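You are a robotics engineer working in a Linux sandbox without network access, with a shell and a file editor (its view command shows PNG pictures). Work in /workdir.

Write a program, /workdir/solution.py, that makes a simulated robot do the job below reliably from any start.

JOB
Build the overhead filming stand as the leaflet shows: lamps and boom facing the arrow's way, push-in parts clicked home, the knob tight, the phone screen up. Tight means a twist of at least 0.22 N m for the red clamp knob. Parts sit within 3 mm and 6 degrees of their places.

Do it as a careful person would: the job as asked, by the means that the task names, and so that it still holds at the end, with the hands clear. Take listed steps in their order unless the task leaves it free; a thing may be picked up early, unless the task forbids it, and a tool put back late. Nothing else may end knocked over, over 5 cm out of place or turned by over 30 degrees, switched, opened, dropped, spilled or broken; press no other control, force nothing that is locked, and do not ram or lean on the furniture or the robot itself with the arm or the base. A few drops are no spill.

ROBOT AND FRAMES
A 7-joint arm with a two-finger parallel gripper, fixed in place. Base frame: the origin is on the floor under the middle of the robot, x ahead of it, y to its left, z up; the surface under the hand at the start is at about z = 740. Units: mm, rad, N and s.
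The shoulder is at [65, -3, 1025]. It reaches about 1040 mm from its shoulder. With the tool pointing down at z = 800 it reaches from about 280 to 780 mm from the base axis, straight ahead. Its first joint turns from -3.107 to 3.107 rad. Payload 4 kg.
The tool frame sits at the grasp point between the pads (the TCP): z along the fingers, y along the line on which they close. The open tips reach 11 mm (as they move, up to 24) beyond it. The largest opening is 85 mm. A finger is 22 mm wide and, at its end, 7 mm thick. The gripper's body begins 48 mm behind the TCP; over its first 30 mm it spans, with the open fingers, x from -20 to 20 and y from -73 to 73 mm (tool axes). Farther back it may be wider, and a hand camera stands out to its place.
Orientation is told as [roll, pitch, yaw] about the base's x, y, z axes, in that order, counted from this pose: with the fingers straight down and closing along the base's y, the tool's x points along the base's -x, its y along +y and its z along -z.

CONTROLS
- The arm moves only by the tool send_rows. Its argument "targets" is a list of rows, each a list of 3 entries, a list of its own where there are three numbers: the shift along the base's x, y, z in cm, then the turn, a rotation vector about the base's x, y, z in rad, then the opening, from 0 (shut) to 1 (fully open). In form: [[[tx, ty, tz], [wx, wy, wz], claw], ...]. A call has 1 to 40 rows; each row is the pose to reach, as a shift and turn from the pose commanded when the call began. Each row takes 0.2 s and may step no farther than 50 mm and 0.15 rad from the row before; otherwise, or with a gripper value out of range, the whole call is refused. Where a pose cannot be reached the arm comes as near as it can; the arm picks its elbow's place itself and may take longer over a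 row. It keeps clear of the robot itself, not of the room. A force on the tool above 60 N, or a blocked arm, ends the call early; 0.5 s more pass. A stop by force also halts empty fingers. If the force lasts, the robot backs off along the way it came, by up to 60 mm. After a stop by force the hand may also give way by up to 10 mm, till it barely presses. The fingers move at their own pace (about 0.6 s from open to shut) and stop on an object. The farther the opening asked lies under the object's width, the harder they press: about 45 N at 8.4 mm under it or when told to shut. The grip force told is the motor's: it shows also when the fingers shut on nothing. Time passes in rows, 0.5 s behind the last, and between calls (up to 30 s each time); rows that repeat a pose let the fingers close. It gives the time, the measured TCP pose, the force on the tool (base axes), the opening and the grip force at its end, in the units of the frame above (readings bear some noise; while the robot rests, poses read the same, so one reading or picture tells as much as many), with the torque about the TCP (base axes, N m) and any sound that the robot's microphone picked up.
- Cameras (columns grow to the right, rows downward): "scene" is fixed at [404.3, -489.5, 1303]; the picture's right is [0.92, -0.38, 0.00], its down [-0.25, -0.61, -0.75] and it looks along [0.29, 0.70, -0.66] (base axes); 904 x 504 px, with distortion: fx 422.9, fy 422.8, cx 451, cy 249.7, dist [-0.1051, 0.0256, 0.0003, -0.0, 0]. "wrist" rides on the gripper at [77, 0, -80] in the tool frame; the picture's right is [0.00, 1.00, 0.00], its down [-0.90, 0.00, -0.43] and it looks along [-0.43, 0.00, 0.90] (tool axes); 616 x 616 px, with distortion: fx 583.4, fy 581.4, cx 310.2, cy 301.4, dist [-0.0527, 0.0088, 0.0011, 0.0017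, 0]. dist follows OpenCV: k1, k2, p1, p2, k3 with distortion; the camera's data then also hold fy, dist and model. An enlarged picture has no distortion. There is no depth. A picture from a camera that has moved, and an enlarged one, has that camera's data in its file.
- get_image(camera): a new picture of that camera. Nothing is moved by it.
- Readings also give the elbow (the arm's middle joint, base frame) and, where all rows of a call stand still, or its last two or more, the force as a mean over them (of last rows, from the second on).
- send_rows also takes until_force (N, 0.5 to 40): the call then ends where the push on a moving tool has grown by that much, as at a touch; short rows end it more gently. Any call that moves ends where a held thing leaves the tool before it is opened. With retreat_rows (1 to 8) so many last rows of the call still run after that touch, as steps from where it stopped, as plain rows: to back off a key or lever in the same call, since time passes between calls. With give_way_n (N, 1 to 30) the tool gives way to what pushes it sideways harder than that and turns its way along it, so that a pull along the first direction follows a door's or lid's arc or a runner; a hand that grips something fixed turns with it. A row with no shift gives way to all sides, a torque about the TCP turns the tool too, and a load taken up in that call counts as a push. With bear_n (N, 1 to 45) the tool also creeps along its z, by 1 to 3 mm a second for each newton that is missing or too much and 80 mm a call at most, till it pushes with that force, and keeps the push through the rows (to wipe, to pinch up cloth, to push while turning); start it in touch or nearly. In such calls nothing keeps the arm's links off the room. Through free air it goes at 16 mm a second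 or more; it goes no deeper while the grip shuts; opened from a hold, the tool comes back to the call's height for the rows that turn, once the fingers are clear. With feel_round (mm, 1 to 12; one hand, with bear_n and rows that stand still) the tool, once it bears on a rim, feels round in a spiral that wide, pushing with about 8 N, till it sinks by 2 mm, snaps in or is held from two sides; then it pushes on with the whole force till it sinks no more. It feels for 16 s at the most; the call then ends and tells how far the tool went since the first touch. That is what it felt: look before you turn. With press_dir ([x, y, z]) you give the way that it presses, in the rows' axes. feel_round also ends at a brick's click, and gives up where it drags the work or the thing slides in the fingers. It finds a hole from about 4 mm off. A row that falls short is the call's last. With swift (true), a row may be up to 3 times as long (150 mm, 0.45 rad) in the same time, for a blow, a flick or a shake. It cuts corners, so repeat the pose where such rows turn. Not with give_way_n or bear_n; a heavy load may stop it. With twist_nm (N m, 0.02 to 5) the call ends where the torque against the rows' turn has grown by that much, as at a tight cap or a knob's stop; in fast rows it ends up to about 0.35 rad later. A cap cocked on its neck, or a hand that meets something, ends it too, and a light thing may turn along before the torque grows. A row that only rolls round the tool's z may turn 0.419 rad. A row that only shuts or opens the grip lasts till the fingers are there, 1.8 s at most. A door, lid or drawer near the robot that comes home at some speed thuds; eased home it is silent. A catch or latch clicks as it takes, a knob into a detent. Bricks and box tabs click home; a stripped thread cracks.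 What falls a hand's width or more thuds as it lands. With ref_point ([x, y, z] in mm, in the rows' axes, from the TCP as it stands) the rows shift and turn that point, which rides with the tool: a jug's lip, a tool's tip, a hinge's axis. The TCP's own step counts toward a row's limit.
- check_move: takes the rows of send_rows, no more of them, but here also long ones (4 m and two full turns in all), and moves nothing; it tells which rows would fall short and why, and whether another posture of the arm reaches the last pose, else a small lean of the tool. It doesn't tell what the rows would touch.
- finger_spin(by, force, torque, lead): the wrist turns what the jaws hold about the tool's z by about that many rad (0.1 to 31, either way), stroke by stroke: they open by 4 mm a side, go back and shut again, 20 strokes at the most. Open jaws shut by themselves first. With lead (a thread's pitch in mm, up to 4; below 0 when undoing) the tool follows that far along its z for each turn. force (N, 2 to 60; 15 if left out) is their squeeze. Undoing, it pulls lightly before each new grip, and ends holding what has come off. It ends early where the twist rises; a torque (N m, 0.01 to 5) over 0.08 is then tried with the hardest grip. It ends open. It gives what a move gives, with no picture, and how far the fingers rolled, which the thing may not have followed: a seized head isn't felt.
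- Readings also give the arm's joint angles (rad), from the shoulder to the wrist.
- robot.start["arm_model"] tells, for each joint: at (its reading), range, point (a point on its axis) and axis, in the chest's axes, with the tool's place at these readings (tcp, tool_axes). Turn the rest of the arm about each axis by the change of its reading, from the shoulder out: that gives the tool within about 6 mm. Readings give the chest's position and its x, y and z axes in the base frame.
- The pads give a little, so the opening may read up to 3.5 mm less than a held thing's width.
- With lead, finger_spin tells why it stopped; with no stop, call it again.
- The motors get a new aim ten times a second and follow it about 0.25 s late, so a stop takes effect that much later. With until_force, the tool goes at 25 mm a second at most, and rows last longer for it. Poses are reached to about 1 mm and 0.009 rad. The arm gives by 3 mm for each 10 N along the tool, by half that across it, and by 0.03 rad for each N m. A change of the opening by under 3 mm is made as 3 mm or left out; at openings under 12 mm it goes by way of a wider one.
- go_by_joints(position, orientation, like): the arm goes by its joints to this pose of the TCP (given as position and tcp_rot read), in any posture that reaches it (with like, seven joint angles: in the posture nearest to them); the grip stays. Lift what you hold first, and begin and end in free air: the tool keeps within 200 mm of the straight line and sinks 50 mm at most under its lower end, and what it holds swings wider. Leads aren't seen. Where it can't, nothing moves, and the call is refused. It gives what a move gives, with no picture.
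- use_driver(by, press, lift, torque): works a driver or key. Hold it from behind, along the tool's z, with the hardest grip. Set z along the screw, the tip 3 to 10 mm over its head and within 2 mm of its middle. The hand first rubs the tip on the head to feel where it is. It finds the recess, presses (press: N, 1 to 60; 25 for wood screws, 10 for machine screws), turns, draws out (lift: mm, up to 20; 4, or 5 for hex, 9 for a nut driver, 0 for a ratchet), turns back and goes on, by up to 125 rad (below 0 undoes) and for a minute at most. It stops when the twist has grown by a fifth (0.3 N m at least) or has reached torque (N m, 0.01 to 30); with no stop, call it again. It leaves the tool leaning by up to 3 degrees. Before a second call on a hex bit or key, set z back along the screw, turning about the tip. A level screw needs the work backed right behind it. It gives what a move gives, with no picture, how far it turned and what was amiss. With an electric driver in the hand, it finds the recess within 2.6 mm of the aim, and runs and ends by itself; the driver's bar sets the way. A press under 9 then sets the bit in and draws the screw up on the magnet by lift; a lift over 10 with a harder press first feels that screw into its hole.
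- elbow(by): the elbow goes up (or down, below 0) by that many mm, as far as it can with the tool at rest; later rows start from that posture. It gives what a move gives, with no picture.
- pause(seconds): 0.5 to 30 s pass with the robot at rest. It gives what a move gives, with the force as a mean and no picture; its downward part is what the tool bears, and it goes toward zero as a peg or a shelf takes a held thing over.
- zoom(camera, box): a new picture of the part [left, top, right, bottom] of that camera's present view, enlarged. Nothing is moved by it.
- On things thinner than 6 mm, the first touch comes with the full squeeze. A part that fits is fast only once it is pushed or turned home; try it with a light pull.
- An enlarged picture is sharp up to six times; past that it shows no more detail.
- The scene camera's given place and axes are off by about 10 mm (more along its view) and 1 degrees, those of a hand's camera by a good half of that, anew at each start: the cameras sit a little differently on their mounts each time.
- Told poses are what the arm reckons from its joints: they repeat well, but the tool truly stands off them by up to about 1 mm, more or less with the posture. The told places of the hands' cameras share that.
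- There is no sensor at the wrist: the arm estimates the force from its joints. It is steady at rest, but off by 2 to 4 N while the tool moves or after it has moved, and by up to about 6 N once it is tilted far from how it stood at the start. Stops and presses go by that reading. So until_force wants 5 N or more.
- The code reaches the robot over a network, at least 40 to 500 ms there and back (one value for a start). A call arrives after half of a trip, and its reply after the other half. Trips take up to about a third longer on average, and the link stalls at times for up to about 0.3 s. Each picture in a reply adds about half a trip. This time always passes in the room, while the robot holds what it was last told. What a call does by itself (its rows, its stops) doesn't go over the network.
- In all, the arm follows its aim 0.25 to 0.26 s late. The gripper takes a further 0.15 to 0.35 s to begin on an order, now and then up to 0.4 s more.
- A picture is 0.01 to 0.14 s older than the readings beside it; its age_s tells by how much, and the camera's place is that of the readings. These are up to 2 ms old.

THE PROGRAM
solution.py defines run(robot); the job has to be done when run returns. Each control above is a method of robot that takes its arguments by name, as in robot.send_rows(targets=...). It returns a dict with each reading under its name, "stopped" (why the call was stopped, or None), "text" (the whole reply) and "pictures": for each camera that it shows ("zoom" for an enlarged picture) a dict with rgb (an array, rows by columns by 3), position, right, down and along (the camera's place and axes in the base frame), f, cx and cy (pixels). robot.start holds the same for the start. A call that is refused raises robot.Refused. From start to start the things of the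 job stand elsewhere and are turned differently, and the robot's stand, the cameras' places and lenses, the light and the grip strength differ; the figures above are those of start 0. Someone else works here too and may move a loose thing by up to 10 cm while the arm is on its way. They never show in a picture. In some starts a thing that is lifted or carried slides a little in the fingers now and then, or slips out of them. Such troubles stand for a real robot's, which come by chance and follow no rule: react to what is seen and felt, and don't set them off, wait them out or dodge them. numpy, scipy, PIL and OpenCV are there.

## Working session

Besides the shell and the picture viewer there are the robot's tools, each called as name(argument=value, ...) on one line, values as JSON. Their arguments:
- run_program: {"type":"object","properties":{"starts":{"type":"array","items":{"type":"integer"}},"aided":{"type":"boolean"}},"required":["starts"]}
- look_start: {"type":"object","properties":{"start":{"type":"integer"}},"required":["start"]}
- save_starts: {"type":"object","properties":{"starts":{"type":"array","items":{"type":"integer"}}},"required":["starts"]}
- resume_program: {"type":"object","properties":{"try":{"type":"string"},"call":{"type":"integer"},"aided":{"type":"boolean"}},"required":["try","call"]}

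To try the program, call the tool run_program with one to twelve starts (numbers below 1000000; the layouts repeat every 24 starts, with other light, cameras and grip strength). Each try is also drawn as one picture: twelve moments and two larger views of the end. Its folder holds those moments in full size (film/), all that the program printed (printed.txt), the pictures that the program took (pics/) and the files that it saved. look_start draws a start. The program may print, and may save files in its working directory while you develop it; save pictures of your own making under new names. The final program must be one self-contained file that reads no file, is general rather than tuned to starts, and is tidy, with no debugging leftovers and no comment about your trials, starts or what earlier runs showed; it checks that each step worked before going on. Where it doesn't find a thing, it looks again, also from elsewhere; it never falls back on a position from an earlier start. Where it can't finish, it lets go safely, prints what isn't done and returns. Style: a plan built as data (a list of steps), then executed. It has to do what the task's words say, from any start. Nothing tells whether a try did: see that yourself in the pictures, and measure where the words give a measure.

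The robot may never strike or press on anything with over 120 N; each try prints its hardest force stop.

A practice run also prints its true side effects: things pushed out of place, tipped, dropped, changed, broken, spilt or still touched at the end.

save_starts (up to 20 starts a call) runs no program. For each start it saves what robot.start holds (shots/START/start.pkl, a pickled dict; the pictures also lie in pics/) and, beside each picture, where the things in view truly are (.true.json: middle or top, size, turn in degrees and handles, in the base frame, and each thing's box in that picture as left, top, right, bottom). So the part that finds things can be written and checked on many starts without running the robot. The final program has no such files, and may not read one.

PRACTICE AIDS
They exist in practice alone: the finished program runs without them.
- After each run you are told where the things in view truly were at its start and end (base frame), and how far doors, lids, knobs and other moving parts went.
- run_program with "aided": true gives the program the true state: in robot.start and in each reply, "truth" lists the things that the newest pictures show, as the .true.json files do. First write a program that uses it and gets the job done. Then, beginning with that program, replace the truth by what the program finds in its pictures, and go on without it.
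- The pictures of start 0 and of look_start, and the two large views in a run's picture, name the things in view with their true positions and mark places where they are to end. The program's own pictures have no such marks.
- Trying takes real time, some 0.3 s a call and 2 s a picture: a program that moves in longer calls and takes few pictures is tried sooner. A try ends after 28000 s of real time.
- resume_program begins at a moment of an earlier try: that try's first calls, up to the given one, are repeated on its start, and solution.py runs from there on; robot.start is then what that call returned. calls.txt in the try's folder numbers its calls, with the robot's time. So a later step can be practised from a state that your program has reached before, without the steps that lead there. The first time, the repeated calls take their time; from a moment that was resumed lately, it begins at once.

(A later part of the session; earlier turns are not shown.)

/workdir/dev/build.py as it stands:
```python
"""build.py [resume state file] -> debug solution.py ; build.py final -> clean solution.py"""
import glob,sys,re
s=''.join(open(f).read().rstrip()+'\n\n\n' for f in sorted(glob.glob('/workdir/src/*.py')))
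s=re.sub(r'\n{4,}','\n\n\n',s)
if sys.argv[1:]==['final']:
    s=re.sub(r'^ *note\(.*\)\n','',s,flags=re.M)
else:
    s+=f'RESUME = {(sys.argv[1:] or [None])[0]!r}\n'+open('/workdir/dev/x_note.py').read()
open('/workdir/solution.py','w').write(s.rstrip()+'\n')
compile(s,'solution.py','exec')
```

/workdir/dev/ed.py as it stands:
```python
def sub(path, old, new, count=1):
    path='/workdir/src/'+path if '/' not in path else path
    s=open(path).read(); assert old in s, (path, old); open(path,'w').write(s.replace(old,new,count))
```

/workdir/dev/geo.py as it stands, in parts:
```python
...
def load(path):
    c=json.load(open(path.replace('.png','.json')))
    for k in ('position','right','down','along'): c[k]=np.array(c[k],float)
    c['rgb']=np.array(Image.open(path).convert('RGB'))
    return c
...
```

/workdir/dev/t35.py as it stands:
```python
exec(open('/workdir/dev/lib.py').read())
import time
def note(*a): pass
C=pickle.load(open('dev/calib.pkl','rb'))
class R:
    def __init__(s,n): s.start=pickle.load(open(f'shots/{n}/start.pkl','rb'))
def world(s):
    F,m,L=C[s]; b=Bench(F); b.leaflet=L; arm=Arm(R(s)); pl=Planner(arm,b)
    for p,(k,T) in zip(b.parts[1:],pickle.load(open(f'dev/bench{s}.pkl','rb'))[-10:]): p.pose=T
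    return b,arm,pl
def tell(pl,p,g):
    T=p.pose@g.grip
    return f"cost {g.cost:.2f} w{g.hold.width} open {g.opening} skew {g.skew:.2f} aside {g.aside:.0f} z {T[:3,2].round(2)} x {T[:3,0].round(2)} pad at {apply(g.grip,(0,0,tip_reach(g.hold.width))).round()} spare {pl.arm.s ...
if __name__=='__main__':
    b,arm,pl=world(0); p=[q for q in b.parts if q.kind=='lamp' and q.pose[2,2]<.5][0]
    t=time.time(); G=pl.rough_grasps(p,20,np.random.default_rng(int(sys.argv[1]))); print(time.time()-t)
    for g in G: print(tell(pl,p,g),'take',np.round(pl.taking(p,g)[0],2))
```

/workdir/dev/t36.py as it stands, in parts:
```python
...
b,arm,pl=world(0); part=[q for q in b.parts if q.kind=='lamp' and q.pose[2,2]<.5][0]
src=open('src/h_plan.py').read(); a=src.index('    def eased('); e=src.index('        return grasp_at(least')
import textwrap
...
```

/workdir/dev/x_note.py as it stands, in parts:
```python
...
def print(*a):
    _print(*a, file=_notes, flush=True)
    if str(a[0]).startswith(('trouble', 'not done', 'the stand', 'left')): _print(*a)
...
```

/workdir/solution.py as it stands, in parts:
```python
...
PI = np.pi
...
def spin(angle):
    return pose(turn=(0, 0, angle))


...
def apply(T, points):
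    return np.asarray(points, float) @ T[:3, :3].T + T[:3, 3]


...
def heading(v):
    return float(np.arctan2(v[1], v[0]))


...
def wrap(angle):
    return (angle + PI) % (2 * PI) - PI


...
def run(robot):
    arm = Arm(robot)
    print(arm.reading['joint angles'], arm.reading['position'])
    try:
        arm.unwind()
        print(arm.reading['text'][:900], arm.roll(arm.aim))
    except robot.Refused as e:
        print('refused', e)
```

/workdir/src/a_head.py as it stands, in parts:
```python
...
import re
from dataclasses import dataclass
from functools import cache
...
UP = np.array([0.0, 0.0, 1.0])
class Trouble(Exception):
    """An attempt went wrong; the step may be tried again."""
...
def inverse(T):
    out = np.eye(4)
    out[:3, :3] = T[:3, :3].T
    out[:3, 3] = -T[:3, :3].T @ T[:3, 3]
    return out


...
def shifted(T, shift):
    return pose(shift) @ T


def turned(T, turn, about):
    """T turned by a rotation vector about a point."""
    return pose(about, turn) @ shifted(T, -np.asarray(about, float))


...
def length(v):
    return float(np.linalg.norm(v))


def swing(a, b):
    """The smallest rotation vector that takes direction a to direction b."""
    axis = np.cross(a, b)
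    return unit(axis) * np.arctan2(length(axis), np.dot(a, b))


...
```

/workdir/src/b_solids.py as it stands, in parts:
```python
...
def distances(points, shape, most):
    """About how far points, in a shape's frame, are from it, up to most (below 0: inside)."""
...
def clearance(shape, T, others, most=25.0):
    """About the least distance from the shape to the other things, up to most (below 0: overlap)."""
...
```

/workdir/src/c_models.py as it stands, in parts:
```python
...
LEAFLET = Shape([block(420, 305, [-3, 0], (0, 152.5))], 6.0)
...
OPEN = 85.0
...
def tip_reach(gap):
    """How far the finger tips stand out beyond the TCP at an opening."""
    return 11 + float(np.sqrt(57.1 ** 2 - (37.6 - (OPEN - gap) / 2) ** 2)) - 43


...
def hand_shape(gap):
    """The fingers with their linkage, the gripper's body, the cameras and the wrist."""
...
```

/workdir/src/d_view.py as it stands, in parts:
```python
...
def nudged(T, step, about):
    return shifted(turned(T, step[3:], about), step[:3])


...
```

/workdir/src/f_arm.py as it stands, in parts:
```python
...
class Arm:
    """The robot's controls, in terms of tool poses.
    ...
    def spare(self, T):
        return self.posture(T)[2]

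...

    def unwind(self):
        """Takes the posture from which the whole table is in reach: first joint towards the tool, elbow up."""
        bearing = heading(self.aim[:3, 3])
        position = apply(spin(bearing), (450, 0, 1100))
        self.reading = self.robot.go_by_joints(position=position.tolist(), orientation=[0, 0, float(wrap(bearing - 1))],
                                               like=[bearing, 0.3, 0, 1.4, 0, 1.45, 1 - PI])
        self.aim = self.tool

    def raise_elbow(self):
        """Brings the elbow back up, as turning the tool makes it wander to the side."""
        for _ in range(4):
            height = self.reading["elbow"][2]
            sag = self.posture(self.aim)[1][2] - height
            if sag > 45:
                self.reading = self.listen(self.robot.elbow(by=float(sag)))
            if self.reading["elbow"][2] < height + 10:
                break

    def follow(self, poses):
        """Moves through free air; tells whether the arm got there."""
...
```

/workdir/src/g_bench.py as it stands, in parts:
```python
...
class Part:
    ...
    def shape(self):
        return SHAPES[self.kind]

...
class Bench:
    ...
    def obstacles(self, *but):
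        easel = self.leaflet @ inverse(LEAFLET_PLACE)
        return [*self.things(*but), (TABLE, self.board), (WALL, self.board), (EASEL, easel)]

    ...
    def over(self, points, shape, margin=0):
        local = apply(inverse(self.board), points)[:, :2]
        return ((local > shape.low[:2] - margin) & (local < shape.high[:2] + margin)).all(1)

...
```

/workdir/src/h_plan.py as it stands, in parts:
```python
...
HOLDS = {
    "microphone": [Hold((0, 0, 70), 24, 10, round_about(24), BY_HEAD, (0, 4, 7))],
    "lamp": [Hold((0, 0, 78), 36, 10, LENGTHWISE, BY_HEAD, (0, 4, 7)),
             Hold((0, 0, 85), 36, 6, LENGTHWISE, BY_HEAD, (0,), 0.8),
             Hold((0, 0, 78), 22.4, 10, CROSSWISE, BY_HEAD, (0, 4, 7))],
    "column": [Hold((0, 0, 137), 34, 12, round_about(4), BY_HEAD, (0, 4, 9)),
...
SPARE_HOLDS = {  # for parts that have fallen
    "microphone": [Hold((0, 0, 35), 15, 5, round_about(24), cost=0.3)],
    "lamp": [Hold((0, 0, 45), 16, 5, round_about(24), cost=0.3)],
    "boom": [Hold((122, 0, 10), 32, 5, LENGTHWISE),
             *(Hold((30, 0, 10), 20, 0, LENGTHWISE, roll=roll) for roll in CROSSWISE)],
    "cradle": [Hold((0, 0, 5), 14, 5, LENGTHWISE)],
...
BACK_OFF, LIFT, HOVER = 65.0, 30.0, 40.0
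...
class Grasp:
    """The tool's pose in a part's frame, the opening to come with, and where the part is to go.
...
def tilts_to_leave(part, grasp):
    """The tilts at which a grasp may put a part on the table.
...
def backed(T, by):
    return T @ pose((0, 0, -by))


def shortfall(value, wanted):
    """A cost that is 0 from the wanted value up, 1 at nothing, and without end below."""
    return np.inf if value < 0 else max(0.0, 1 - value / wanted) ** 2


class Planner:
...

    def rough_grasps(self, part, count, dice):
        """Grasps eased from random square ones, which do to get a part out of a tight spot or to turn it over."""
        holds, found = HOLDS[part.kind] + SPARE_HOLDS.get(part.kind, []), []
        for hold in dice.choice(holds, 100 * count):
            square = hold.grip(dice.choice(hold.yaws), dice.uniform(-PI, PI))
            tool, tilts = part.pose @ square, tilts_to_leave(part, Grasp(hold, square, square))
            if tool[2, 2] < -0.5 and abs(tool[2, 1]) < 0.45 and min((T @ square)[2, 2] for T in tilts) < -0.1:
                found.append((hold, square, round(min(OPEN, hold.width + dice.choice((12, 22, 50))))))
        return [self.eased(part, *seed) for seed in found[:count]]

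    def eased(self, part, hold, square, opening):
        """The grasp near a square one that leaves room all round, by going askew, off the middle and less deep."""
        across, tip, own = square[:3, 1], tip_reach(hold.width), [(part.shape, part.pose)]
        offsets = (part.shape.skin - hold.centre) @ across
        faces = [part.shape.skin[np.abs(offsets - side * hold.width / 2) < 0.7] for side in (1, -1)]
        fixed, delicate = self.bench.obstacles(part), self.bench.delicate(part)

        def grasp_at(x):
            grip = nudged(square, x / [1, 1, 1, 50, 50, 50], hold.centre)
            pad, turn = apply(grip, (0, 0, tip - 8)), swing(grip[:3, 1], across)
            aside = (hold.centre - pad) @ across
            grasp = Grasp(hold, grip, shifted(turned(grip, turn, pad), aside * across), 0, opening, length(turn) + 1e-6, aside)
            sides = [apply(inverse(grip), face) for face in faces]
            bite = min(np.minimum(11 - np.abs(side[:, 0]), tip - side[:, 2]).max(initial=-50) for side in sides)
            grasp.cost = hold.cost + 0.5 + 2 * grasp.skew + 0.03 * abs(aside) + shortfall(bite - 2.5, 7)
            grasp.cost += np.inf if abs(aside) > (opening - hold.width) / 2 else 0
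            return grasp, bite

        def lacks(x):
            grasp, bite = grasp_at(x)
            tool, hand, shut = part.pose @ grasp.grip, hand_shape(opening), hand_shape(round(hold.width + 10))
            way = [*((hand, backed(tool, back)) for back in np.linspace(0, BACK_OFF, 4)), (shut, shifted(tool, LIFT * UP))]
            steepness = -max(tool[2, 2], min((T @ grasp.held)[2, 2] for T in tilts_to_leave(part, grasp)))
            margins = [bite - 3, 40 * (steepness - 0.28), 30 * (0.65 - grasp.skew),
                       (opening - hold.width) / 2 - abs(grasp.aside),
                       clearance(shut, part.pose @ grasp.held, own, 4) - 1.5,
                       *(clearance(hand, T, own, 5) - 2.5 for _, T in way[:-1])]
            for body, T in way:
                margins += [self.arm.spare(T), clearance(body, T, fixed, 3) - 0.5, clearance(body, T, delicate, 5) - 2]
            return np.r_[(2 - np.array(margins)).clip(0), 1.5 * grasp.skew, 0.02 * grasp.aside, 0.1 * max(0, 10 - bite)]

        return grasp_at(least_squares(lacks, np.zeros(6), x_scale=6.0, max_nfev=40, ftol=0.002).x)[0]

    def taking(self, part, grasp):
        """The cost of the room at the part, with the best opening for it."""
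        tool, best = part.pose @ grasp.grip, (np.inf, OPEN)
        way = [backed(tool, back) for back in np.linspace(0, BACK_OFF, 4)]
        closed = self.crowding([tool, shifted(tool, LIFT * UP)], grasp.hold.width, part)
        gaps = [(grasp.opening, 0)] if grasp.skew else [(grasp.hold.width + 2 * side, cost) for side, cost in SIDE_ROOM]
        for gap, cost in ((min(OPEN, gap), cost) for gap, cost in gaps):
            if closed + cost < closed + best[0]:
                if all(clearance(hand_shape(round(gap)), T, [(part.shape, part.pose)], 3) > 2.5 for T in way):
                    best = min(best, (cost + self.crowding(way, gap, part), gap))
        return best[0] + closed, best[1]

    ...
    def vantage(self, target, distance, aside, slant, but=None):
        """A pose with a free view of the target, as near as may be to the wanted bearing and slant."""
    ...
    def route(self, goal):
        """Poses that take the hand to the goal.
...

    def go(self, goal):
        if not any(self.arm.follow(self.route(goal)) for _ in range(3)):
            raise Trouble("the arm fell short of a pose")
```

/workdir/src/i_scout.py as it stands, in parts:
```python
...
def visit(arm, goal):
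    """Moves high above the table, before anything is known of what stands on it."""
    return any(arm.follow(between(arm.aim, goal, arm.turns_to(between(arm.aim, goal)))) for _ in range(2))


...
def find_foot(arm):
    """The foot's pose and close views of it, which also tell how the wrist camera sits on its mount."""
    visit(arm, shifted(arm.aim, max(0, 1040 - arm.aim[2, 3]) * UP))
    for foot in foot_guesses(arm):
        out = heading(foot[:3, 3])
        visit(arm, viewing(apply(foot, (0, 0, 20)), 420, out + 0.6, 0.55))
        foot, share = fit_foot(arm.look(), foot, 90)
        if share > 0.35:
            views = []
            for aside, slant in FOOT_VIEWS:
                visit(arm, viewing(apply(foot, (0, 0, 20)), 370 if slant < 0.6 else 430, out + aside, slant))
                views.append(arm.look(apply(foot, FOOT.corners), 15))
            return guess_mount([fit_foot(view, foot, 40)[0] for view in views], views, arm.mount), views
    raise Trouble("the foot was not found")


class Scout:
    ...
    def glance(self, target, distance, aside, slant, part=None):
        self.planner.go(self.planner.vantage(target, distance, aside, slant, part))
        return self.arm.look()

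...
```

run_program(starts=[14,26,36,0], aided=true)

```text
start 14: the program ran to its end; ended at 0 s after 1 calls; force stops 0; side effects: none; picture: runs/023_start14/film.png
truly, at the start (base frame, mm): steel counterweight middle [526.0, 133.0, 756.0], turned 83.0 degrees; steel counterweight middle [456.0, 206.0, 753.0], turned -2.0 degrees; wooden boom middle [690.0, -254.0, 776.0], turned -90.0 degrees; red phone middle [555.0, -335.0, 762.0], turned -90.0 degrees; small fill lamp middle [699.0, 213.0, 795.0], turned 65.0 degrees; small fill lamp middle [670.0, 255.0, 796.0], turned -90.0 degrees; small microphone middle [713.0, -13.0, 791.0], turned -74.0 degrees; square column middle [613.0, -157.0, 833.0], turned 28.0 degrees; red clamp knob middle [585.0, 195.0, 756.0], turned -90.0 degrees; yellow phone cradle middle [461.0, -182.0, 760.0], turned -89.0 degrees; blue iron foot middle [575.0, -7.0, 769.0], turned -90.0 degrees; filming stand parts board middle [595.0, -45.0, 756.0], turned -90.0 degrees; filming stand leaflet middle [864.0, -66.0, 873.0], turned -87.0 degrees
truly, at the end (base frame, mm): steel counterweight middle [526.0, 133.0, 756.0], turned 83.0 degrees; steel counterweight middle [456.0, 206.0, 753.0], turned -2.0 degrees; wooden boom middle [690.0, -254.0, 776.0], turned -90.0 degrees; red phone middle [555.0, -335.0, 762.0], turned -90.0 degrees; small fill lamp middle [699.0, 213.0, 795.0], turned 65.0 degrees; small fill lamp middle [670.0, 255.0, 796.0], turned -90.0 degrees; small microphone middle [713.0, -13.0, 791.0], turned -74.0 degrees; square column middle [613.0, -157.0, 833.0], turned 28.0 degrees; red clamp knob middle [585.0, 195.0, 756.0], turned -90.0 degrees; yellow phone cradle middle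 [461.0, -182.0, 760.0], turned -89.0 degrees; blue iron foot middle [575.0, -7.0, 769.0], turned -90.0 degrees; filming stand parts board middle [595.0, -45.0, 756.0], turned -90.0 degrees; filming stand leaflet middle [864.0, -66.0, 873.0], turned -87.0 degrees
[2.201, -0.885, 1.339, 1.669, 0.86, 1.684, 2.286] [459.3, -15.5, 1027.6]
refused it found no way there; nothing moved

start 26: the program ran to its end; ended at 0 s after 1 calls; force stops 0; side effects: none; picture: runs/023_start26/film.png
truly, at the start (base frame, mm): steel counterweight middle [533.0, 151.0, 756.0], turned -136.0 degrees; steel counterweight middle [537.0, -75.0, 756.0], turned 53.0 degrees; wooden boom middle [691.0, -131.0, 776.0], turned -77.0 degrees; red phone middle [555.0, -285.0, 762.0], turned -90.0 degrees; small fill lamp middle [719.0, 373.0, 786.0], turned 158.0 degrees; small fill lamp middle [710.0, 286.0, 795.0], turned 17.0 degrees; small microphone middle [582.0, 229.0, 791.0], turned 141.0 degrees; square column middle [779.0, 55.0, 815.0], turned -125.0 degrees; red clamp knob middle [472.0, 246.0, 756.0], turned 29.0 degrees; yellow phone cradle middle [511.0, -152.0, 761.0], turned -90.0 degrees; blue iron foot middle [575.0, 43.0, 769.0], turned -90.0 degrees; filming stand parts board middle [595.0, 5.0, 756.0], turned -90.0 degrees
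truly, at the end (base frame, mm): steel counterweight middle [533.0, 151.0, 756.0], turned -136.0 degrees; steel counterweight middle [537.0, -75.0, 756.0], turned 53.0 degrees; wooden boom middle [691.0, -131.0, 776.0], turned -77.0 degrees; red phone middle [555.0, -285.0, 762.0], turned -90.0 degrees; small fill lamp middle [719.0, 373.0, 786.0], turned 158.0 degrees; small fill lamp middle [710.0, 286.0, 795.0], turned 17.0 degrees; small microphone middle [582.0, 229.0, 791.0], turned 141.0 degrees; square column middle [779.0, 55.0, 815.0], turned -125.0 degrees; red clamp knob middle [472.0, 246.0, 756.0], turned 29.0 degrees; yellow phone cradle middle [511.0, -152.0, 761.0], turned -90.0 degrees; blue iron foot middle [575.0, 43.0, 769.0], turned -90.0 degrees; filming stand parts board middle [595.0, 5.0, 756.0], turned -90.0 degrees
[2.196, -0.75, 1.363, 1.501, 0.745, 1.763, 2.412] [459.6, -13.2, 1091.9]
refused it found no way there; nothing moved

start 36: the program ran to its end; ended at 15 s after 1 calls; force stops 0; side effects: none; picture: runs/023_start36/film.png
truly, at the start (base frame, mm): steel counterweight middle [353.0, 208.0, 747.0], turned 29.0 degrees; steel counterweight middle [521.0, 184.0, 756.0], turned -69.0 degrees; wooden boom middle [690.0, -204.0, 776.0], turned -90.0 degrees; red phone middle [555.0, -285.0, 762.0], turned -90.0 degrees; small fill lamp middle [652.0, 267.0, 795.0], turned 153.0 degrees; small fill lamp middle [919.0, 217.0, 750.0], turned -17.0 degrees; small microphone middle [697.0, 90.0, 759.0], turned -104.0 degrees; square column middle [583.0, 140.0, 833.0], turned 174.0 degrees; red clamp knob middle [585.0, 245.0, 756.0], turned -90.0 degrees; yellow phone cradle middle [517.0, -131.0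, 761.0], turned -40.0 degrees; blue iron foot middle [575.0, 43.0, 769.0], turned -90.0 degrees; filming stand parts board middle [595.0, 5.0, 756.0], turned -90.0 degrees
truly, at the end (base frame, mm): steel counterweight middle [353.0, 208.0, 747.0], turned 29.0 degrees; steel counterweight middle [521.0, 184.0, 756.0], turned -69.0 degrees; wooden boom middle [690.0, -204.0, 776.0], turned -90.0 degrees; red phone middle [555.0, -285.0, 762.0], turned -90.0 degrees; small fill lamp middle [652.0, 267.0, 795.0], turned 153.0 degrees; small fill lamp middle [919.0, 217.0, 750.0], turned -17.0 degrees; small microphone middle [697.0, 90.0, 759.0], turned -104.0 degrees; square column middle [583.0, 140.0, 833.0], turned 174.0 degrees; red clamp knob middle [585.0, 245.0, 756.0], turned -90.0 degrees; yellow phone cradle middle [517.0, -131.0, 761.0], turned -40.0 degrees; blue iron foot middle [575.0, 43.0, 769.0], turned -90.0 degrees; filming stand parts board middle [595.0, 5.0, 756.0], turned -90.0 degrees
[0.888, 0.604, 1.576, 1.506, -0.607, 1.627, -2.489] [477.3, -2.7, 1071.6]
t: 14.5
position: [450.7, -2.4, 1099.9]
tcp_rot: [0.0, 0.002, -1.009]
wrist_force: [-0.1, -2.4, 0.1]
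ft_torque: [0.44, -0.09, -0.12]
finger_gap: 85.2
grip_force: 0.0
joint angles: [-2.279, -0.506, -1.639, 1.449, 2.634, -1.646, -0.419]
elbow: [186.8, 166.9, 1390.0]
chest position: [0.1, 0.1, 1024.8]
chest axes: [[1.0, 0.0, 0.0], [0.0, 1.0, 0.0], [0.0, 0.0, 1.0]] 2.138790688207104

start 0: the program ran to its end; ended at 18 s after 1 calls; force stops 0; side effects: none; picture: runs/023_start0/film.png
truly, at the start (base frame, mm): steel counterweight middle [332.0, 153.0, 747.0], turned -160.0 degrees; steel counterweight middle [509.0, 234.0, 756.0], turned -91.0 degrees; wooden boom middle [721.0, -9.0, 776.0], turned 99.0 degrees; red phone middle [555.0, -235.0, 762.0], turned -90.0 degrees; small fill lamp middle [740.0, 416.0, 786.0], turned -15.0 degrees; small microphone middle [689.0, 189.0, 791.0], turned -54.0 degrees; square column middle [641.0, 246.0, 833.0], turned 60.0 degrees; red clamp knob middle [522.0, 325.0, 756.0], turned -1.0 degrees; yellow phone cradle middle [449.0, -73.0, 752.0], turned 54.0 degrees
truly, at the end (base frame, mm): steel counterweight middle [332.0, 153.0, 747.0], turned -160.0 degrees; steel counterweight middle [509.0, 234.0, 756.0], turned -91.0 degrees; wooden boom middle [721.0, -9.0, 776.0], turned 99.0 degrees; red phone middle [555.0, -235.0, 762.0], turned -90.0 degrees; small fill lamp middle [740.0, 416.0, 786.0], turned -15.0 degrees; small microphone middle [689.0, 189.0, 791.0], turned -54.0 degrees; square column middle [641.0, 246.0, 833.0], turned 60.0 degrees; red clamp knob middle [522.0, 325.0, 756.0], turned -1.0 degrees; yellow phone cradle middle [449.0, -73.0, 752.0], turned 54.0 degrees
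[1.047, 0.304, 0.005, 1.56, -0.002, 1.276, 2.1] [273.5, 369.4, 1025.5]
t: 18.1
position: [267.5, 361.8, 1099.8]
tcp_rot: [-0.002, -0.005, -0.069]
wrist_force: [0.0, 0.4, 1.1]
ft_torque: [-0.11, 0.03, -0.04]
finger_gap: 85.3
grip_force: 0.1
joint angles: [0.295, 0.508, -1.278, 1.372, -2.651, -1.607, -1.583]
elbow: [253.1, 48.1, 1394.9]
chest position: [-0.1, -0.0, 1024.9]
chest axes: [[1.0, 0.0, 0.0], [0.0, 1.0, 0.0], [0.0, 0.0, 1.0]] 2.0237211325101434
```

```bash
cd /workdir; python3 - <<'E'
exec(open('dev/ed.py').read())
sub('f_arm.py','1.45, 1 - PI])','1.45, PI - 1])')
E
python3 dev/build.py final; cat >> solution.py <<'E'


def run(robot):
    arm = Arm(robot)
    print(arm.reading['joint angles'], arm.reading['position'])
    b = heading(arm.aim[:3, 3])
    for r, z, yaw in ((450, 1100, -1), (450, 1100, -2), (380, 1100, -1), (350, 1150, -1), (450,1100,1), (300, 1100, -1)):
        try:
            rep = robot.go_by_joints(position=apply(spin(b), (r, 0, z)).tolist(), orientation=[0, 0, float(wrap(b + yaw))], like=[b, 0.3, 0, 1.4, 0, 1.45, float(wrap(PI + yaw))])
            print(r, z, yaw, rep['t'], rep['joint angles'], rep['position'], rep['elbow'], rep['stopped'])
            break
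        except robot.Refused as e:
            print(r, z, yaw, 'refused', e)
E
```

```text
(no output)
```

run_program(starts=[14,26,36], aided=true)

```text
start 14: the program ran to its end; ended at 7 s after 1 calls; force stops 0; side effects: none; picture: runs/024_start14/film.png
truly, at the start (base frame, mm): steel counterweight middle [526.0, 133.0, 756.0], turned 83.0 degrees; steel counterweight middle [456.0, 206.0, 753.0], turned -2.0 degrees; wooden boom middle [690.0, -254.0, 776.0], turned -90.0 degrees; red phone middle [555.0, -335.0, 762.0], turned -90.0 degrees; small fill lamp middle [699.0, 213.0, 795.0], turned 65.0 degrees; small fill lamp middle [670.0, 255.0, 796.0], turned -90.0 degrees; small microphone middle [713.0, -13.0, 791.0], turned -74.0 degrees; square column middle [613.0, -157.0, 833.0], turned 28.0 degrees; red clamp knob middle [585.0, 195.0, 756.0], turned -90.0 degrees; yellow phone cradle middle [461.0, -182.0, 760.0], turned -89.0 degrees; blue iron foot middle [575.0, -7.0, 769.0], turned -90.0 degrees; filming stand parts board middle [595.0, -45.0, 756.0], turned -90.0 degrees; filming stand leaflet middle [864.0, -66.0, 873.0], turned -87.0 degrees
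truly, at the end (base frame, mm): steel counterweight middle [526.0, 133.0, 756.0], turned 83.0 degrees; steel counterweight middle [456.0, 206.0, 753.0], turned -2.0 degrees; wooden boom middle [690.0, -254.0, 776.0], turned -90.0 degrees; red phone middle [555.0, -335.0, 762.0], turned -90.0 degrees; small fill lamp middle [699.0, 213.0, 795.0], turned 65.0 degrees; small fill lamp middle [670.0, 255.0, 796.0], turned -90.0 degrees; small microphone middle [713.0, -13.0, 791.0], turned -74.0 degrees; square column middle [613.0, -157.0, 833.0], turned 28.0 degrees; red clamp knob middle [585.0, 195.0, 756.0], turned -90.0 degrees; yellow phone cradle middle [461.0, -182.0, 760.0], turned -89.0 degrees; blue iron foot middle [575.0, -7.0, 769.0], turned -90.0 degrees; filming stand parts board middle [595.0, -45.0, 756.0], turned -90.0 degrees
[2.201, -0.885, 1.339, 1.669, 0.86, 1.684, 2.286] [459.3, -15.5, 1027.6]
450 1100 -1 6.8 [-0.073, 0.185, -0.038, 1.478, 0.009, 1.477, 2.142] [449.6, -15.6, 1100.0] [135.9, -11.1, 1437.8] None

start 26: the program ran to its end; ended at 7 s after 1 calls; force stops 0; side effects: none; picture: runs/024_start26/film.png
truly, at the start (base frame, mm): steel counterweight middle [533.0, 151.0, 756.0], turned -136.0 degrees; steel counterweight middle [537.0, -75.0, 756.0], turned 53.0 degrees; wooden boom middle [691.0, -131.0, 776.0], turned -77.0 degrees; red phone middle [555.0, -285.0, 762.0], turned -90.0 degrees; small fill lamp middle [719.0, 373.0, 786.0], turned 158.0 degrees; small fill lamp middle [710.0, 286.0, 795.0], turned 17.0 degrees; small microphone middle [582.0, 229.0, 791.0], turned 141.0 degrees; square column middle [779.0, 55.0, 815.0], turned -125.0 degrees; red clamp knob middle [472.0, 246.0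, 756.0], turned 29.0 degrees; yellow phone cradle middle [511.0, -152.0, 761.0], turned -90.0 degrees; blue iron foot middle [575.0, 43.0, 769.0], turned -90.0 degrees; filming stand parts board middle [595.0, 5.0, 756.0], turned -90.0 degrees
truly, at the end (base frame, mm): steel counterweight middle [533.0, 151.0, 756.0], turned -136.0 degrees; steel counterweight middle [537.0, -75.0, 756.0], turned 53.0 degrees; wooden boom middle [691.0, -131.0, 776.0], turned -77.0 degrees; red phone middle [555.0, -285.0, 762.0], turned -90.0 degrees; small fill lamp middle [719.0, 373.0, 786.0], turned 158.0 degrees; small fill lamp middle [710.0, 286.0, 795.0], turned 17.0 degrees; small microphone middle [582.0, 229.0, 791.0], turned 141.0 degrees; square column middle [779.0, 55.0, 815.0], turned -125.0 degrees; red clamp knob middle [472.0, 246.0, 756.0], turned 29.0 degrees; yellow phone cradle middle [511.0, -152.0, 761.0], turned -90.0 degrees; blue iron foot middle [575.0, 43.0, 769.0], turned -90.0 degrees; filming stand parts board middle [595.0, 5.0, 756.0], turned -90.0 degrees
[2.196, -0.75, 1.363, 1.501, 0.745, 1.763, 2.412] [459.6, -13.2, 1091.9]
450 1100 -1 6.7 [-0.099, 0.187, -0.084, 1.478, 0.021, 1.477, 2.133] [450.4, -12.9, 1099.5] [137.0, -13.0, 1438.0] None

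start 36: the program ran to its end; ended at 14 s after 1 calls; force stops 0; side effects: none; picture: runs/024_start36/film.png
truly, at the start (base frame, mm): steel counterweight middle [353.0, 208.0, 747.0], turned 29.0 degrees; steel counterweight middle [521.0, 184.0, 756.0], turned -69.0 degrees; wooden boom middle [690.0, -204.0, 776.0], turned -90.0 degrees; red phone middle [555.0, -285.0, 762.0], turned -90.0 degrees; small fill lamp middle [652.0, 267.0, 795.0], turned 153.0 degrees; small fill lamp middle [919.0, 217.0, 750.0], turned -17.0 degrees; small microphone middle [697.0, 90.0, 759.0], turned -104.0 degrees; square column middle [583.0, 140.0, 833.0], turned 174.0 degrees; red clamp knob middle [585.0, 245.0, 756.0], turned -90.0 degrees; yellow phone cradle middle [517.0, -131.0, 761.0], turned -40.0 degrees; blue iron foot middle [575.0, 43.0, 769.0], turned -90.0 degrees; filming stand parts board middle [595.0, 5.0, 756.0], turned -90.0 degrees
truly, at the end (base frame, mm): steel counterweight middle [353.0, 208.0, 747.0], turned 29.0 degrees; steel counterweight middle [521.0, 184.0, 756.0], turned -69.0 degrees; wooden boom middle [690.0, -204.0, 776.0], turned -90.0 degrees; red phone middle [555.0, -285.0, 762.0], turned -90.0 degrees; small fill lamp middle [652.0, 267.0, 795.0], turned 153.0 degrees; small fill lamp middle [919.0, 217.0, 750.0], turned -17.0 degrees; small microphone middle [697.0, 90.0, 759.0], turned -104.0 degrees; square column middle [583.0, 140.0, 833.0], turned 174.0 degrees; red clamp knob middle [585.0, 245.0, 756.0], turned -90.0 degrees; yellow phone cradle middle [517.0, -131.0, 761.0], turned -40.0 degrees; blue iron foot middle [575.0, 43.0, 769.0], turned -90.0 degrees; filming stand parts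 board middle [595.0, 5.0, 756.0], turned -90.0 degrees
[0.888, 0.604, 1.576, 1.506, -0.607, 1.627, -2.489] [477.3, -2.7, 1071.6]
450 1100 -1 14.1 [-0.079, 0.188, -0.087, 1.475, 0.017, 1.48, 2.126] [450.3, -2.4, 1099.7] [137.8, -12.1, 1438.0] None
```

```bash
cd /workdir; python3 - <<'E'
exec(open('dev/ed.py').read())
s=open('src/f_arm.py').read(); a=s.index('    def unwind('); b=s.index('    def raise_elbow(')
s=s[:a]+'''    def unwind(self):
        """Turns the first joint towards the tool if it stands reversed, which would keep the arm from part of the table."""
        bearing, angles = heading(self.aim[:3, 3]), self.reading["joint angles"]
        for reach, roll in itertools.product((450, 380), np.copysign(2, angles[6]) * np.array([1, -1])):
            if abs(self.reading["joint angles"][0] - bearing) > PI / 2:
                with suppress(self.robot.Refused):
                    self.reading = self.robot.go_by_joints(
                        position=apply(spin(bearing), (reach, 0, 1100)).tolist(),
                        orientation=[0, 0, float(wrap(bearing + roll + PI))], like=[bearing, 0.3, 0, 1.4, 0, 1.45, float(roll)])
                    self.aim = self.tool

'''+s[b:]
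open('src/f_arm.py','w').write(s)
sub('a_head.py','from dataclasses import','from contextlib import suppress\nfrom dataclasses import')
sub('i_scout.py','''    visit(arm, shifted(arm.aim, max(0, 1040 - arm.aim[2, 3]) * UP))
''','''    arm.unwind()
    visit(arm, shifted(arm.aim, max(0, 1040 - arm.aim[2, 3]) * UP))
''')
sub('h_plan.py','''    def go(self, goal):
        if not any(self.arm.follow(self.route(goal)) for _ in range(3)):
            raise Trouble("the arm fell short of a pose")
''','''    def head_for(self, goal):
        """Moves to a pose; tells whether the arm got there."""
        return any(self.arm.follow(self.route(goal)) for _ in range(3))

    def go(self, goal):
        if not self.head_for(goal):
            raise Trouble("the arm fell short of a pose")
''')
sub('i_scout.py','self.planner.go(self.planner.vantage(target, distance, aside, slant, part))','self.planner.head_for(self.planner.vantage(target, distance, aside, slant, part))')
E
ls runs/018_start0/*.jpg | tail -5; grep -n "lamp" runs/018_start0/notes.txt runs/018_start0/printed.txt 2>/dev/null | tail -5 | cut -c1-200
```

```text
runs/018_start0/n024_locate_lamp.jpg
runs/018_start0/n025_locate_lamp.jpg
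runs/018_start0/n026_locate_lamp.jpg
runs/018_start0/n027_locate_lamp.jpg
runs/018_start0/n028_locate_lamp.jpg
runs/018_start0/printed.txt:58:  [25] locate lamp m 0.62 d [ 0.32 -0.59  0.04] [-0.4 -0.6 -0.1] at [743.42 414.68 742.87] rpy [  0.5  -3.7 -14.6]
runs/018_start0/printed.txt:60:  [26] locate lamp m 0.66 d [-0.98 -0.56  0.68] [-0.4  0.3 -0.3] at [742.43 414.12 743.55] rpy [  0.1  -3.5 -14.9]
runs/018_start0/printed.txt:62:  [27] locate lamp m 0.63 d [ 0.93  0.64 -0.7 ] [ 0.3 -0.2  0.2] at [743.37 414.76 742.84] rpy [  0.4  -3.6 -14.6]
runs/018_start0/printed.txt:64:  [28] locate lamp m 0.61 d [-0.04 -0.28 -0.55] [-0.2  0.2 -0.2] at [743.32 414.48 742.29] rpy [  0.2  -3.4 -14.8]
runs/018_start0/printed.txt:66:not done: left lamp, right lamp, column, boom, knob, lower weight, upper weight, cradle, phone
```

```bash
cd /workdir; sed -n 1,66p runs/018_start0/printed.txt | cut -c1-200 | grep -E "lamp|trouble|STEP" | head -30; python3 - <<'E'
import pickle,numpy as np
np.set_printoptions(precision=2,suppress=True)
for k,T in pickle.load(open('dev/bench0.pkl','rb')):
    if k=='lamp': print(T)
E
```

```text
  [1] search for ['cradle', 'boom', 'phone', 'knob', 'weight', 'weight', 'lamp', 'lamp', 'column', 'microphone'] in 9 views
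  found lamp 1 0.63 [738.38 414.75 790.37]
  found lamp 1 0.13 [754.7    4.91 785.9 ]
  [2] search for ['lamp'] in 17 views
  found lamp 1 0.43 [805.39 -29.81 791.87]
  found lamp 2 0.7 [818.35 -88.05 746.99]
  survey crad [449 -73 754] t0; boom [721 -10 778] t0; phon [ 555 -236  763] t0; knob [522 325 757] t0; weig [509 234 757] t0; weig [332 153 750] t0; lamp [738 415 790] t1; lamp [818 -88 747] t90; col
STEP 0 microphone after call 52 t 122.4 wall 465 cpu 78 {'send_rows': 148, 'get_image': 52, 'zoom': 15}
STEP 1 left lamp after call 99 t 226.6 wall 669 cpu 85 {'send_rows': 302, 'get_image': 70, 'zoom': 37}
  [24] locate lamp m 0.60 d [ 3.95  0.49 -1.55] [-0.  -2.   0.3] at [743.1  415.28 742.83] rpy [  0.8  -3.1 -14.5]
trouble: no place to look from
  [25] locate lamp m 0.62 d [ 0.32 -0.59  0.04] [-0.4 -0.6 -0.1] at [743.42 414.68 742.87] rpy [  0.5  -3.7 -14.6]
trouble: no place to look from
  [26] locate lamp m 0.66 d [-0.98 -0.56  0.68] [-0.4  0.3 -0.3] at [742.43 414.12 743.55] rpy [  0.1  -3.5 -14.9]
trouble: no place to look from
  [27] locate lamp m 0.63 d [ 0.93  0.64 -0.7 ] [ 0.3 -0.2  0.2] at [743.37 414.76 742.84] rpy [  0.4  -3.6 -14.6]
trouble: no place to look from
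  [28] locate lamp m 0.61 d [-0.04 -0.28 -0.55] [-0.2  0.2 -0.2] at [743.32 414.48 742.29] rpy [  0.2  -3.4 -14.8]
trouble: no place to look from
not done: left lamp, right lamp, column, boom, knob, lower weight, upper weight, cradle, phone
[[  0.97   0.25  -0.06 744.29]
 [ -0.25   0.97   0.   415.35]
 [  0.06   0.01   1.   741.83]
 [  0.     0.     0.     1.  ]]
[[  0.     0.02  -1.   988.36]
 [ -0.     1.     0.02 282.21]
 [  1.     0.     0.   753.44]
 [  0.     0.     0.     1.  ]]
```

```bash
cd /workdir; python3 - <<'E'
exec(open('dev/ed.py').read())
s=open('src/h_plan.py').read(); a=s.index('    def rough_grasps('); b=s.index('    def taking(')
s=s[:a]+'''    def rough_grasps(self, part, count, dice):
        """Grasps eased from random ones, which do to get a part out of a tight spot or to turn it over."""
        holds, seeds = HOLDS[part.kind] + SPARE_HOLDS.get(part.kind, []), []
        for hold in dice.choice(holds, 1000 * count):
            square = hold.grip(dice.choice(hold.yaws), dice.uniform(-PI, PI))
            tool, tilts = part.pose @ square, tilts_to_leave(part, Grasp(hold, square, square))
            if tool[2, 2] < -0.5 and abs(tool[2, 1]) < 0.45 and min((T @ square)[2, 2] for T in tilts) < -0.1:
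                opening = round(min(OPEN, hold.width + dice.choice((12, 22, 50))))
                seeds.append(self.easing(part, hold, square, opening, dice.normal(0, (4, 12, 4, 12, 4, 12)) * dice.random()))
            if len(seeds) == 60 * count:
                break
        seeds.sort(key=lambda seed: length(seed[1](np.zeros(6))))
        return [grasp_at(least_squares(lacks, np.zeros(6), x_scale=4.0, max_nfev=50, ftol=0.002).x)[0]
                for grasp_at, lacks in seeds[:count]]

    def easing(self, part, hold, square, opening, start):
        """Two functions of a step away from a square grasp: the grasp with its bite, and the room it lacks."""
        across, tip, own = square[:3, 1], tip_reach(hold.width), [(part.shape, part.pose)]
        offsets = (part.shape.skin - hold.centre) @ across
        faces = [part.shape.skin[np.abs(offsets - side * hold.width / 2) < 0.7] for side in (1, -1)]
        fixed = self.bench.obstacles(part)

        def grasp_at(step):
            grip = square @ nudged(np.eye(4), (start + step) / [1, 1, 1, 50, 50, 50], (0, 0, tip - hold.bite))
            pad, turn = apply(grip, (0, 0, tip - 8)), swing(grip[:3, 1], across)
            aside, skew = (hold.centre - pad) @ across, length(turn) + 1e-6
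            sides = [apply(inverse(grip), face) for face in faces]
            bite = min(np.minimum(11 - np.abs(side[:, 0]), tip - side[:, 2]).max(initial=-50) for side in sides)
            cost = hold.cost + 0.5 + 2 * skew + 0.03 * abs(aside) + shortfall(bite - 2.5, 7)
            cost += shortfall((opening - hold.width) / 2 + 3 - abs(aside), 3)
            return Grasp(hold, grip, shifted(turned(grip, turn, pad), aside * across), cost, opening, skew, aside), bite

        def lacks(step):
            grasp, bite = grasp_at(step)
            tool, hand, shut = part.pose @ grasp.grip, hand_shape(opening), hand_shape(round(hold.width + 10))
            way = [*((hand, backed(tool, back)) for back in np.linspace(0, BACK_OFF, 4)), (shut, shifted(tool, LIFT * UP))]
            steepness = -max(tool[2, 2], min((T @ grasp.held)[2, 2] for T in tilts_to_leave(part, grasp)))
            margins = [bite - 3, 40 * (steepness - 0.28), 30 * (0.65 - grasp.skew),
                       (opening - hold.width) / 2 + 3 - abs(grasp.aside),
                       clearance(shut, part.pose @ grasp.held, own, 4) - 1.5,
                       *(clearance(hand, T, own, 5) - 2.5 for _, T in way[:-1])]
            for body, T in way:
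                margins += [self.arm.spare(T), clearance(body, T, fixed, 3) - 0.5]
            return np.r_[(2 - np.array(margins)).clip(0), 1.5 * grasp.skew, 0.02 * grasp.aside, 0.1 * max(0, 10 - bite)]

        return grasp_at, lacks

'''+s[b:]
open('src/h_plan.py','w').write(s)
E
sed -i 's/G=pl.rough_grasps(p,20,/G=pl.rough_grasps(p,10,/' dev/t35.py; export OMP_NUM_THREADS=1; (timeout 550 python3 dev/t35.py 1 > dev/o1.txt 2>&1 &) ; timeout 550 python3 dev/t35.py 2 > dev/o2.txt 2>&1; sleep 8; cat dev/o1.txt dev/o2.txt
```

```text
15.891844511032104
cost 3.53 w36 open 48 skew 0.36 aside 8 z [ 0.75 -0.36 -0.55] x [ 0.58 -0.04  0.81] pad at [ 2.  5. 80.] spare -0 take inf
cost 1.72 w36 open 85 skew 0.25 aside -22 z [ 0.75 -0.25 -0.61] x [-0.64 -0.05 -0.77] pad at [-2. 20. 70.] spare 5 take inf
cost 1.46 w16 open 38 skew 0.12 aside -9 z [ 0.55  0.32 -0.77] x [ 0.83 -0.14  0.54] pad at [-5. -6. 40.] spare 7 take inf
cost 1.13 w16 open 38 skew 0.05 aside 6 z [ 0.8  -0.13 -0.59] x [0.6  0.18 0.78] pad at [-4.  6. 40.] spare 21 take inf
cost 1.98 w36 open 58 skew 0.34 aside 11 z [ 0.77 -0.35 -0.54] x [ 0.57 -0.03  0.82] pad at [ 6.  8. 76.] spare 1 take inf
cost 1.01 w36 open 85 skew 0.24 aside -1 z [ 0.7  -0.13 -0.7 ] x [0.71 0.19 0.68] pad at [-7. -2. 70.] spare 24 take inf
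cost inf w36 open 58 skew 0.51 aside -16 z [ 0.73 -0.24 -0.64] x [-0.68 -0.41 -0.61] pad at [ 4. 15. 65.] spare -0 take inf
cost 2.13 w16 open 28 skew 0.13 aside -9 z [ 0.71 -0.1  -0.7 ] x [-0.69  0.12 -0.72] pad at [-4.  8. 42.] spare 5 take inf
cost 1.46 w36 open 85 skew 0.08 aside -0 z [ 0.78 -0.09 -0.62] x [ 0.62 -0.03  0.78] pad at [-4. -1. 82.] spare 61 take inf
cost 2.90 w36 open 58 skew 0.35 aside 11 z [ 0.75 -0.35 -0.56] x [ 0.57 -0.06  0.82] pad at [ 1.  8. 79.] spare 1 take inf
13.490946769714355
cost inf w16 open 66 skew 0.26 aside 10 z [ 0.84 -0.28 -0.47] x [0.49 0.   0.87] pad at [ 9.  8. 36.] spare 0 take inf
cost 1.05 w36 open 58 skew 0.13 aside 9 z [ 0.61 -0.07 -0.79] x [0.79 0.11 0.6 ] pad at [-5.  9. 65.] spare -1 take inf
cost 1.01 w36 open 85 skew 0.23 aside -2 z [ 0.68 -0.14 -0.72] x [0.73 0.18 0.66] pad at [-10.  -3.  76.] spare 23 take inf
cost 1.89 w16 open 28 skew 0.13 aside -4 z [ 0.72 -0.12 -0.68] x [-0.69 -0.07 -0.72] pad at [ 1.  5. 35.] spare -0 take inf
cost 1.67 w36 open 85 skew 0.10 aside 5 z [ 0.82 -0.12 -0.56] x [ 0.56 -0.04  0.83] pad at [-2.  5. 79.] spare 62 take inf
cost 1.29 w36 open 85 skew 0.30 aside 6 z [ 0.59 -0.06 -0.81] x [0.79 0.28 0.55] pad at [-13.   6.  73.] spare 0 take inf
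cost 1.67 w36 open 85 skew 0.36 aside 15 z [ 0.65 -0.04 -0.76] x [0.73 0.34 0.6 ] pad at [-7. 15. 70.] spare 15 take inf
cost 1.74 w36 open 58 skew 0.16 aside -4 z [ 0.73 -0.14 -0.67] x [0.68 0.09 0.73] pad at [-4. -5. 81.] spare 42 take inf
cost 0.74 w36 open 58 skew 0.08 aside 3 z [ 0.79 -0.09 -0.6 ] x [0.61 0.01 0.8 ] pad at [-5.  2. 69.] spare 52 take inf
cost 1.59 w36 open 58 skew 0.08 aside 4 z [ 0.74 -0.08 -0.67] x [0.68 0.03 0.74] pad at [-0.  4. 81.] spare 49 take inf
```

```bash
cd /workdir; python3 - <<'E'
exec(open('dev/ed.py').read())
sub('h_plan.py','''        fixed = self.bench.obstacles(part)

        def grasp_at''','''        fixed, sheet = self.bench.obstacles(part), apply(self.bench.leaflet, LEAFLET.skin[LEAFLET.skin[:, 2] > -1])

        def grasp_at''')
sub('h_plan.py','''                margins += [self.arm.spare(T), clearance(body, T, fixed, 3) - 0.5]
''','''                margins += [self.arm.spare(T), clearance(body, T, fixed, 3) - 0.5,
                            distances(apply(inverse(T), sheet), body, 2).min()]
''')
E
export OMP_NUM_THREADS=1; (timeout 550 python3 dev/t35.py 1 > dev/o1.txt 2>&1 &) ; timeout 550 python3 dev/t35.py 2 > dev/o2.txt 2>&1; sleep 8; cat dev/o1.txt dev/o2.txt
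```

```text
28.779818534851074
cost 2.01 w36 open 85 skew 0.23 aside -25 z [ 0.71 -0.24 -0.66] x [-0.68 -0.   -0.73] pad at [ 2. 23. 73.] spare -1 take inf
cost 3.57 w36 open 48 skew 0.36 aside 8 z [ 0.75 -0.36 -0.55] x [ 0.58 -0.04  0.82] pad at [ 2.  6. 80.] spare -0 take inf
cost inf w36 open 58 skew 0.34 aside 14 z [ 0.77 -0.35 -0.53] x [ 0.56 -0.03  0.83] pad at [11. 11. 75.] spare 1 take inf
cost inf w16 open 38 skew 0.16 aside 8 z [ 0.85 -0.25 -0.47] x [0.5  0.09 0.86] pad at [ 8. 10. 30.] spare 0 take inf
cost 1.23 w36 open 48 skew 0.35 aside 1 z [ 0.81 -0.33 -0.49] x [-0.47  0.14 -0.87] pad at [-3. -4. 64.] spare 9 take inf
cost 3.13 w36 open 58 skew 0.34 aside 12 z [ 0.76 -0.35 -0.55] x [ 0.57 -0.03  0.82] pad at [ 5.  9. 77.] spare 1 take inf
cost inf w36 open 58 skew 0.49 aside -15 z [ 0.73 -0.3  -0.61] x [-0.68 -0.35 -0.64] pad at [ 7. 13. 76.] spare 0 take inf
cost inf w16 open 28 skew 0.31 aside -20 z [ 0.76 -0.21 -0.61] x [-0.56  0.24 -0.79] pad at [13. 19. 46.] spare -1 take inf
cost inf w16 open 38 skew 0.16 aside -4 z [ 0.7  -0.13 -0.7 ] x [-0.71 -0.1  -0.7 ] pad at [ 3.  3. 39.] spare -2 take inf
cost inf w16 open 28 skew 0.35 aside 8 z [ 0.85 -0.26 -0.47] x [0.53 0.51 0.68] pad at [ 9. 10. 30.] spare 1 take 3.87
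23.748844623565674
cost inf w16 open 66 skew 0.16 aside 21 z [ 0.82 -0.18 -0.54] x [ 0.55 -0.01  0.84] pad at [ 5. 20. 26.] spare 1 take 2.36
cost inf w36 open 58 skew 0.21 aside -22 z [ 0.7  -0.22 -0.68] x [-0.69  0.05 -0.72] pad at [ 2. 20. 74.] spare 1 take inf
cost 2.38 w16 open 38 skew 0.57 aside 12 z [ 0.81 -0.27 -0.51] x [ 0.43 -0.33  0.84] pad at [-1. 11. 45.] spare 1 take inf
cost inf w16 open 28 skew 0.03 aside -9 z [ 0.75 -0.17 -0.64] x [-0.66 -0.15 -0.74] pad at [ 3. 10. 34.] spare -5 take inf
cost 1.02 w36 open 58 skew 0.12 aside 9 z [ 0.66 -0.07 -0.75] x [0.75 0.1  0.65] pad at [-7.  9. 64.] spare 12 take inf
cost 1.40 w36 open 85 skew 0.33 aside 8 z [ 0.61 -0.08 -0.79] x [0.77 0.3  0.56] pad at [-12.   7.  72.] spare 1 take inf
cost inf w36 open 58 skew 0.52 aside -13 z [ 0.74 -0.32 -0.59] x [-0.67 -0.38 -0.63] pad at [ 8. 11. 76.] spare 1 take inf
cost inf w36 open 85 skew 0.66 aside 25 z [ 0.64 -0.2  -0.74] x [0.69 0.57 0.44] pad at [ 6. 24. 90.] spare 0 take inf
cost 1.50 w36 open 85 skew 0.04 aside 4 z [ 0.83 -0.05 -0.55] x [ 0.55 -0.04  0.84] pad at [-2.  4. 78.] spare 76 take inf
cost inf w36 open 58 skew 0.45 aside -20 z [ 0.76 -0.17 -0.63] x [-0.52  0.42 -0.74] pad at [11. 19. 39.] spare -1 take inf
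```

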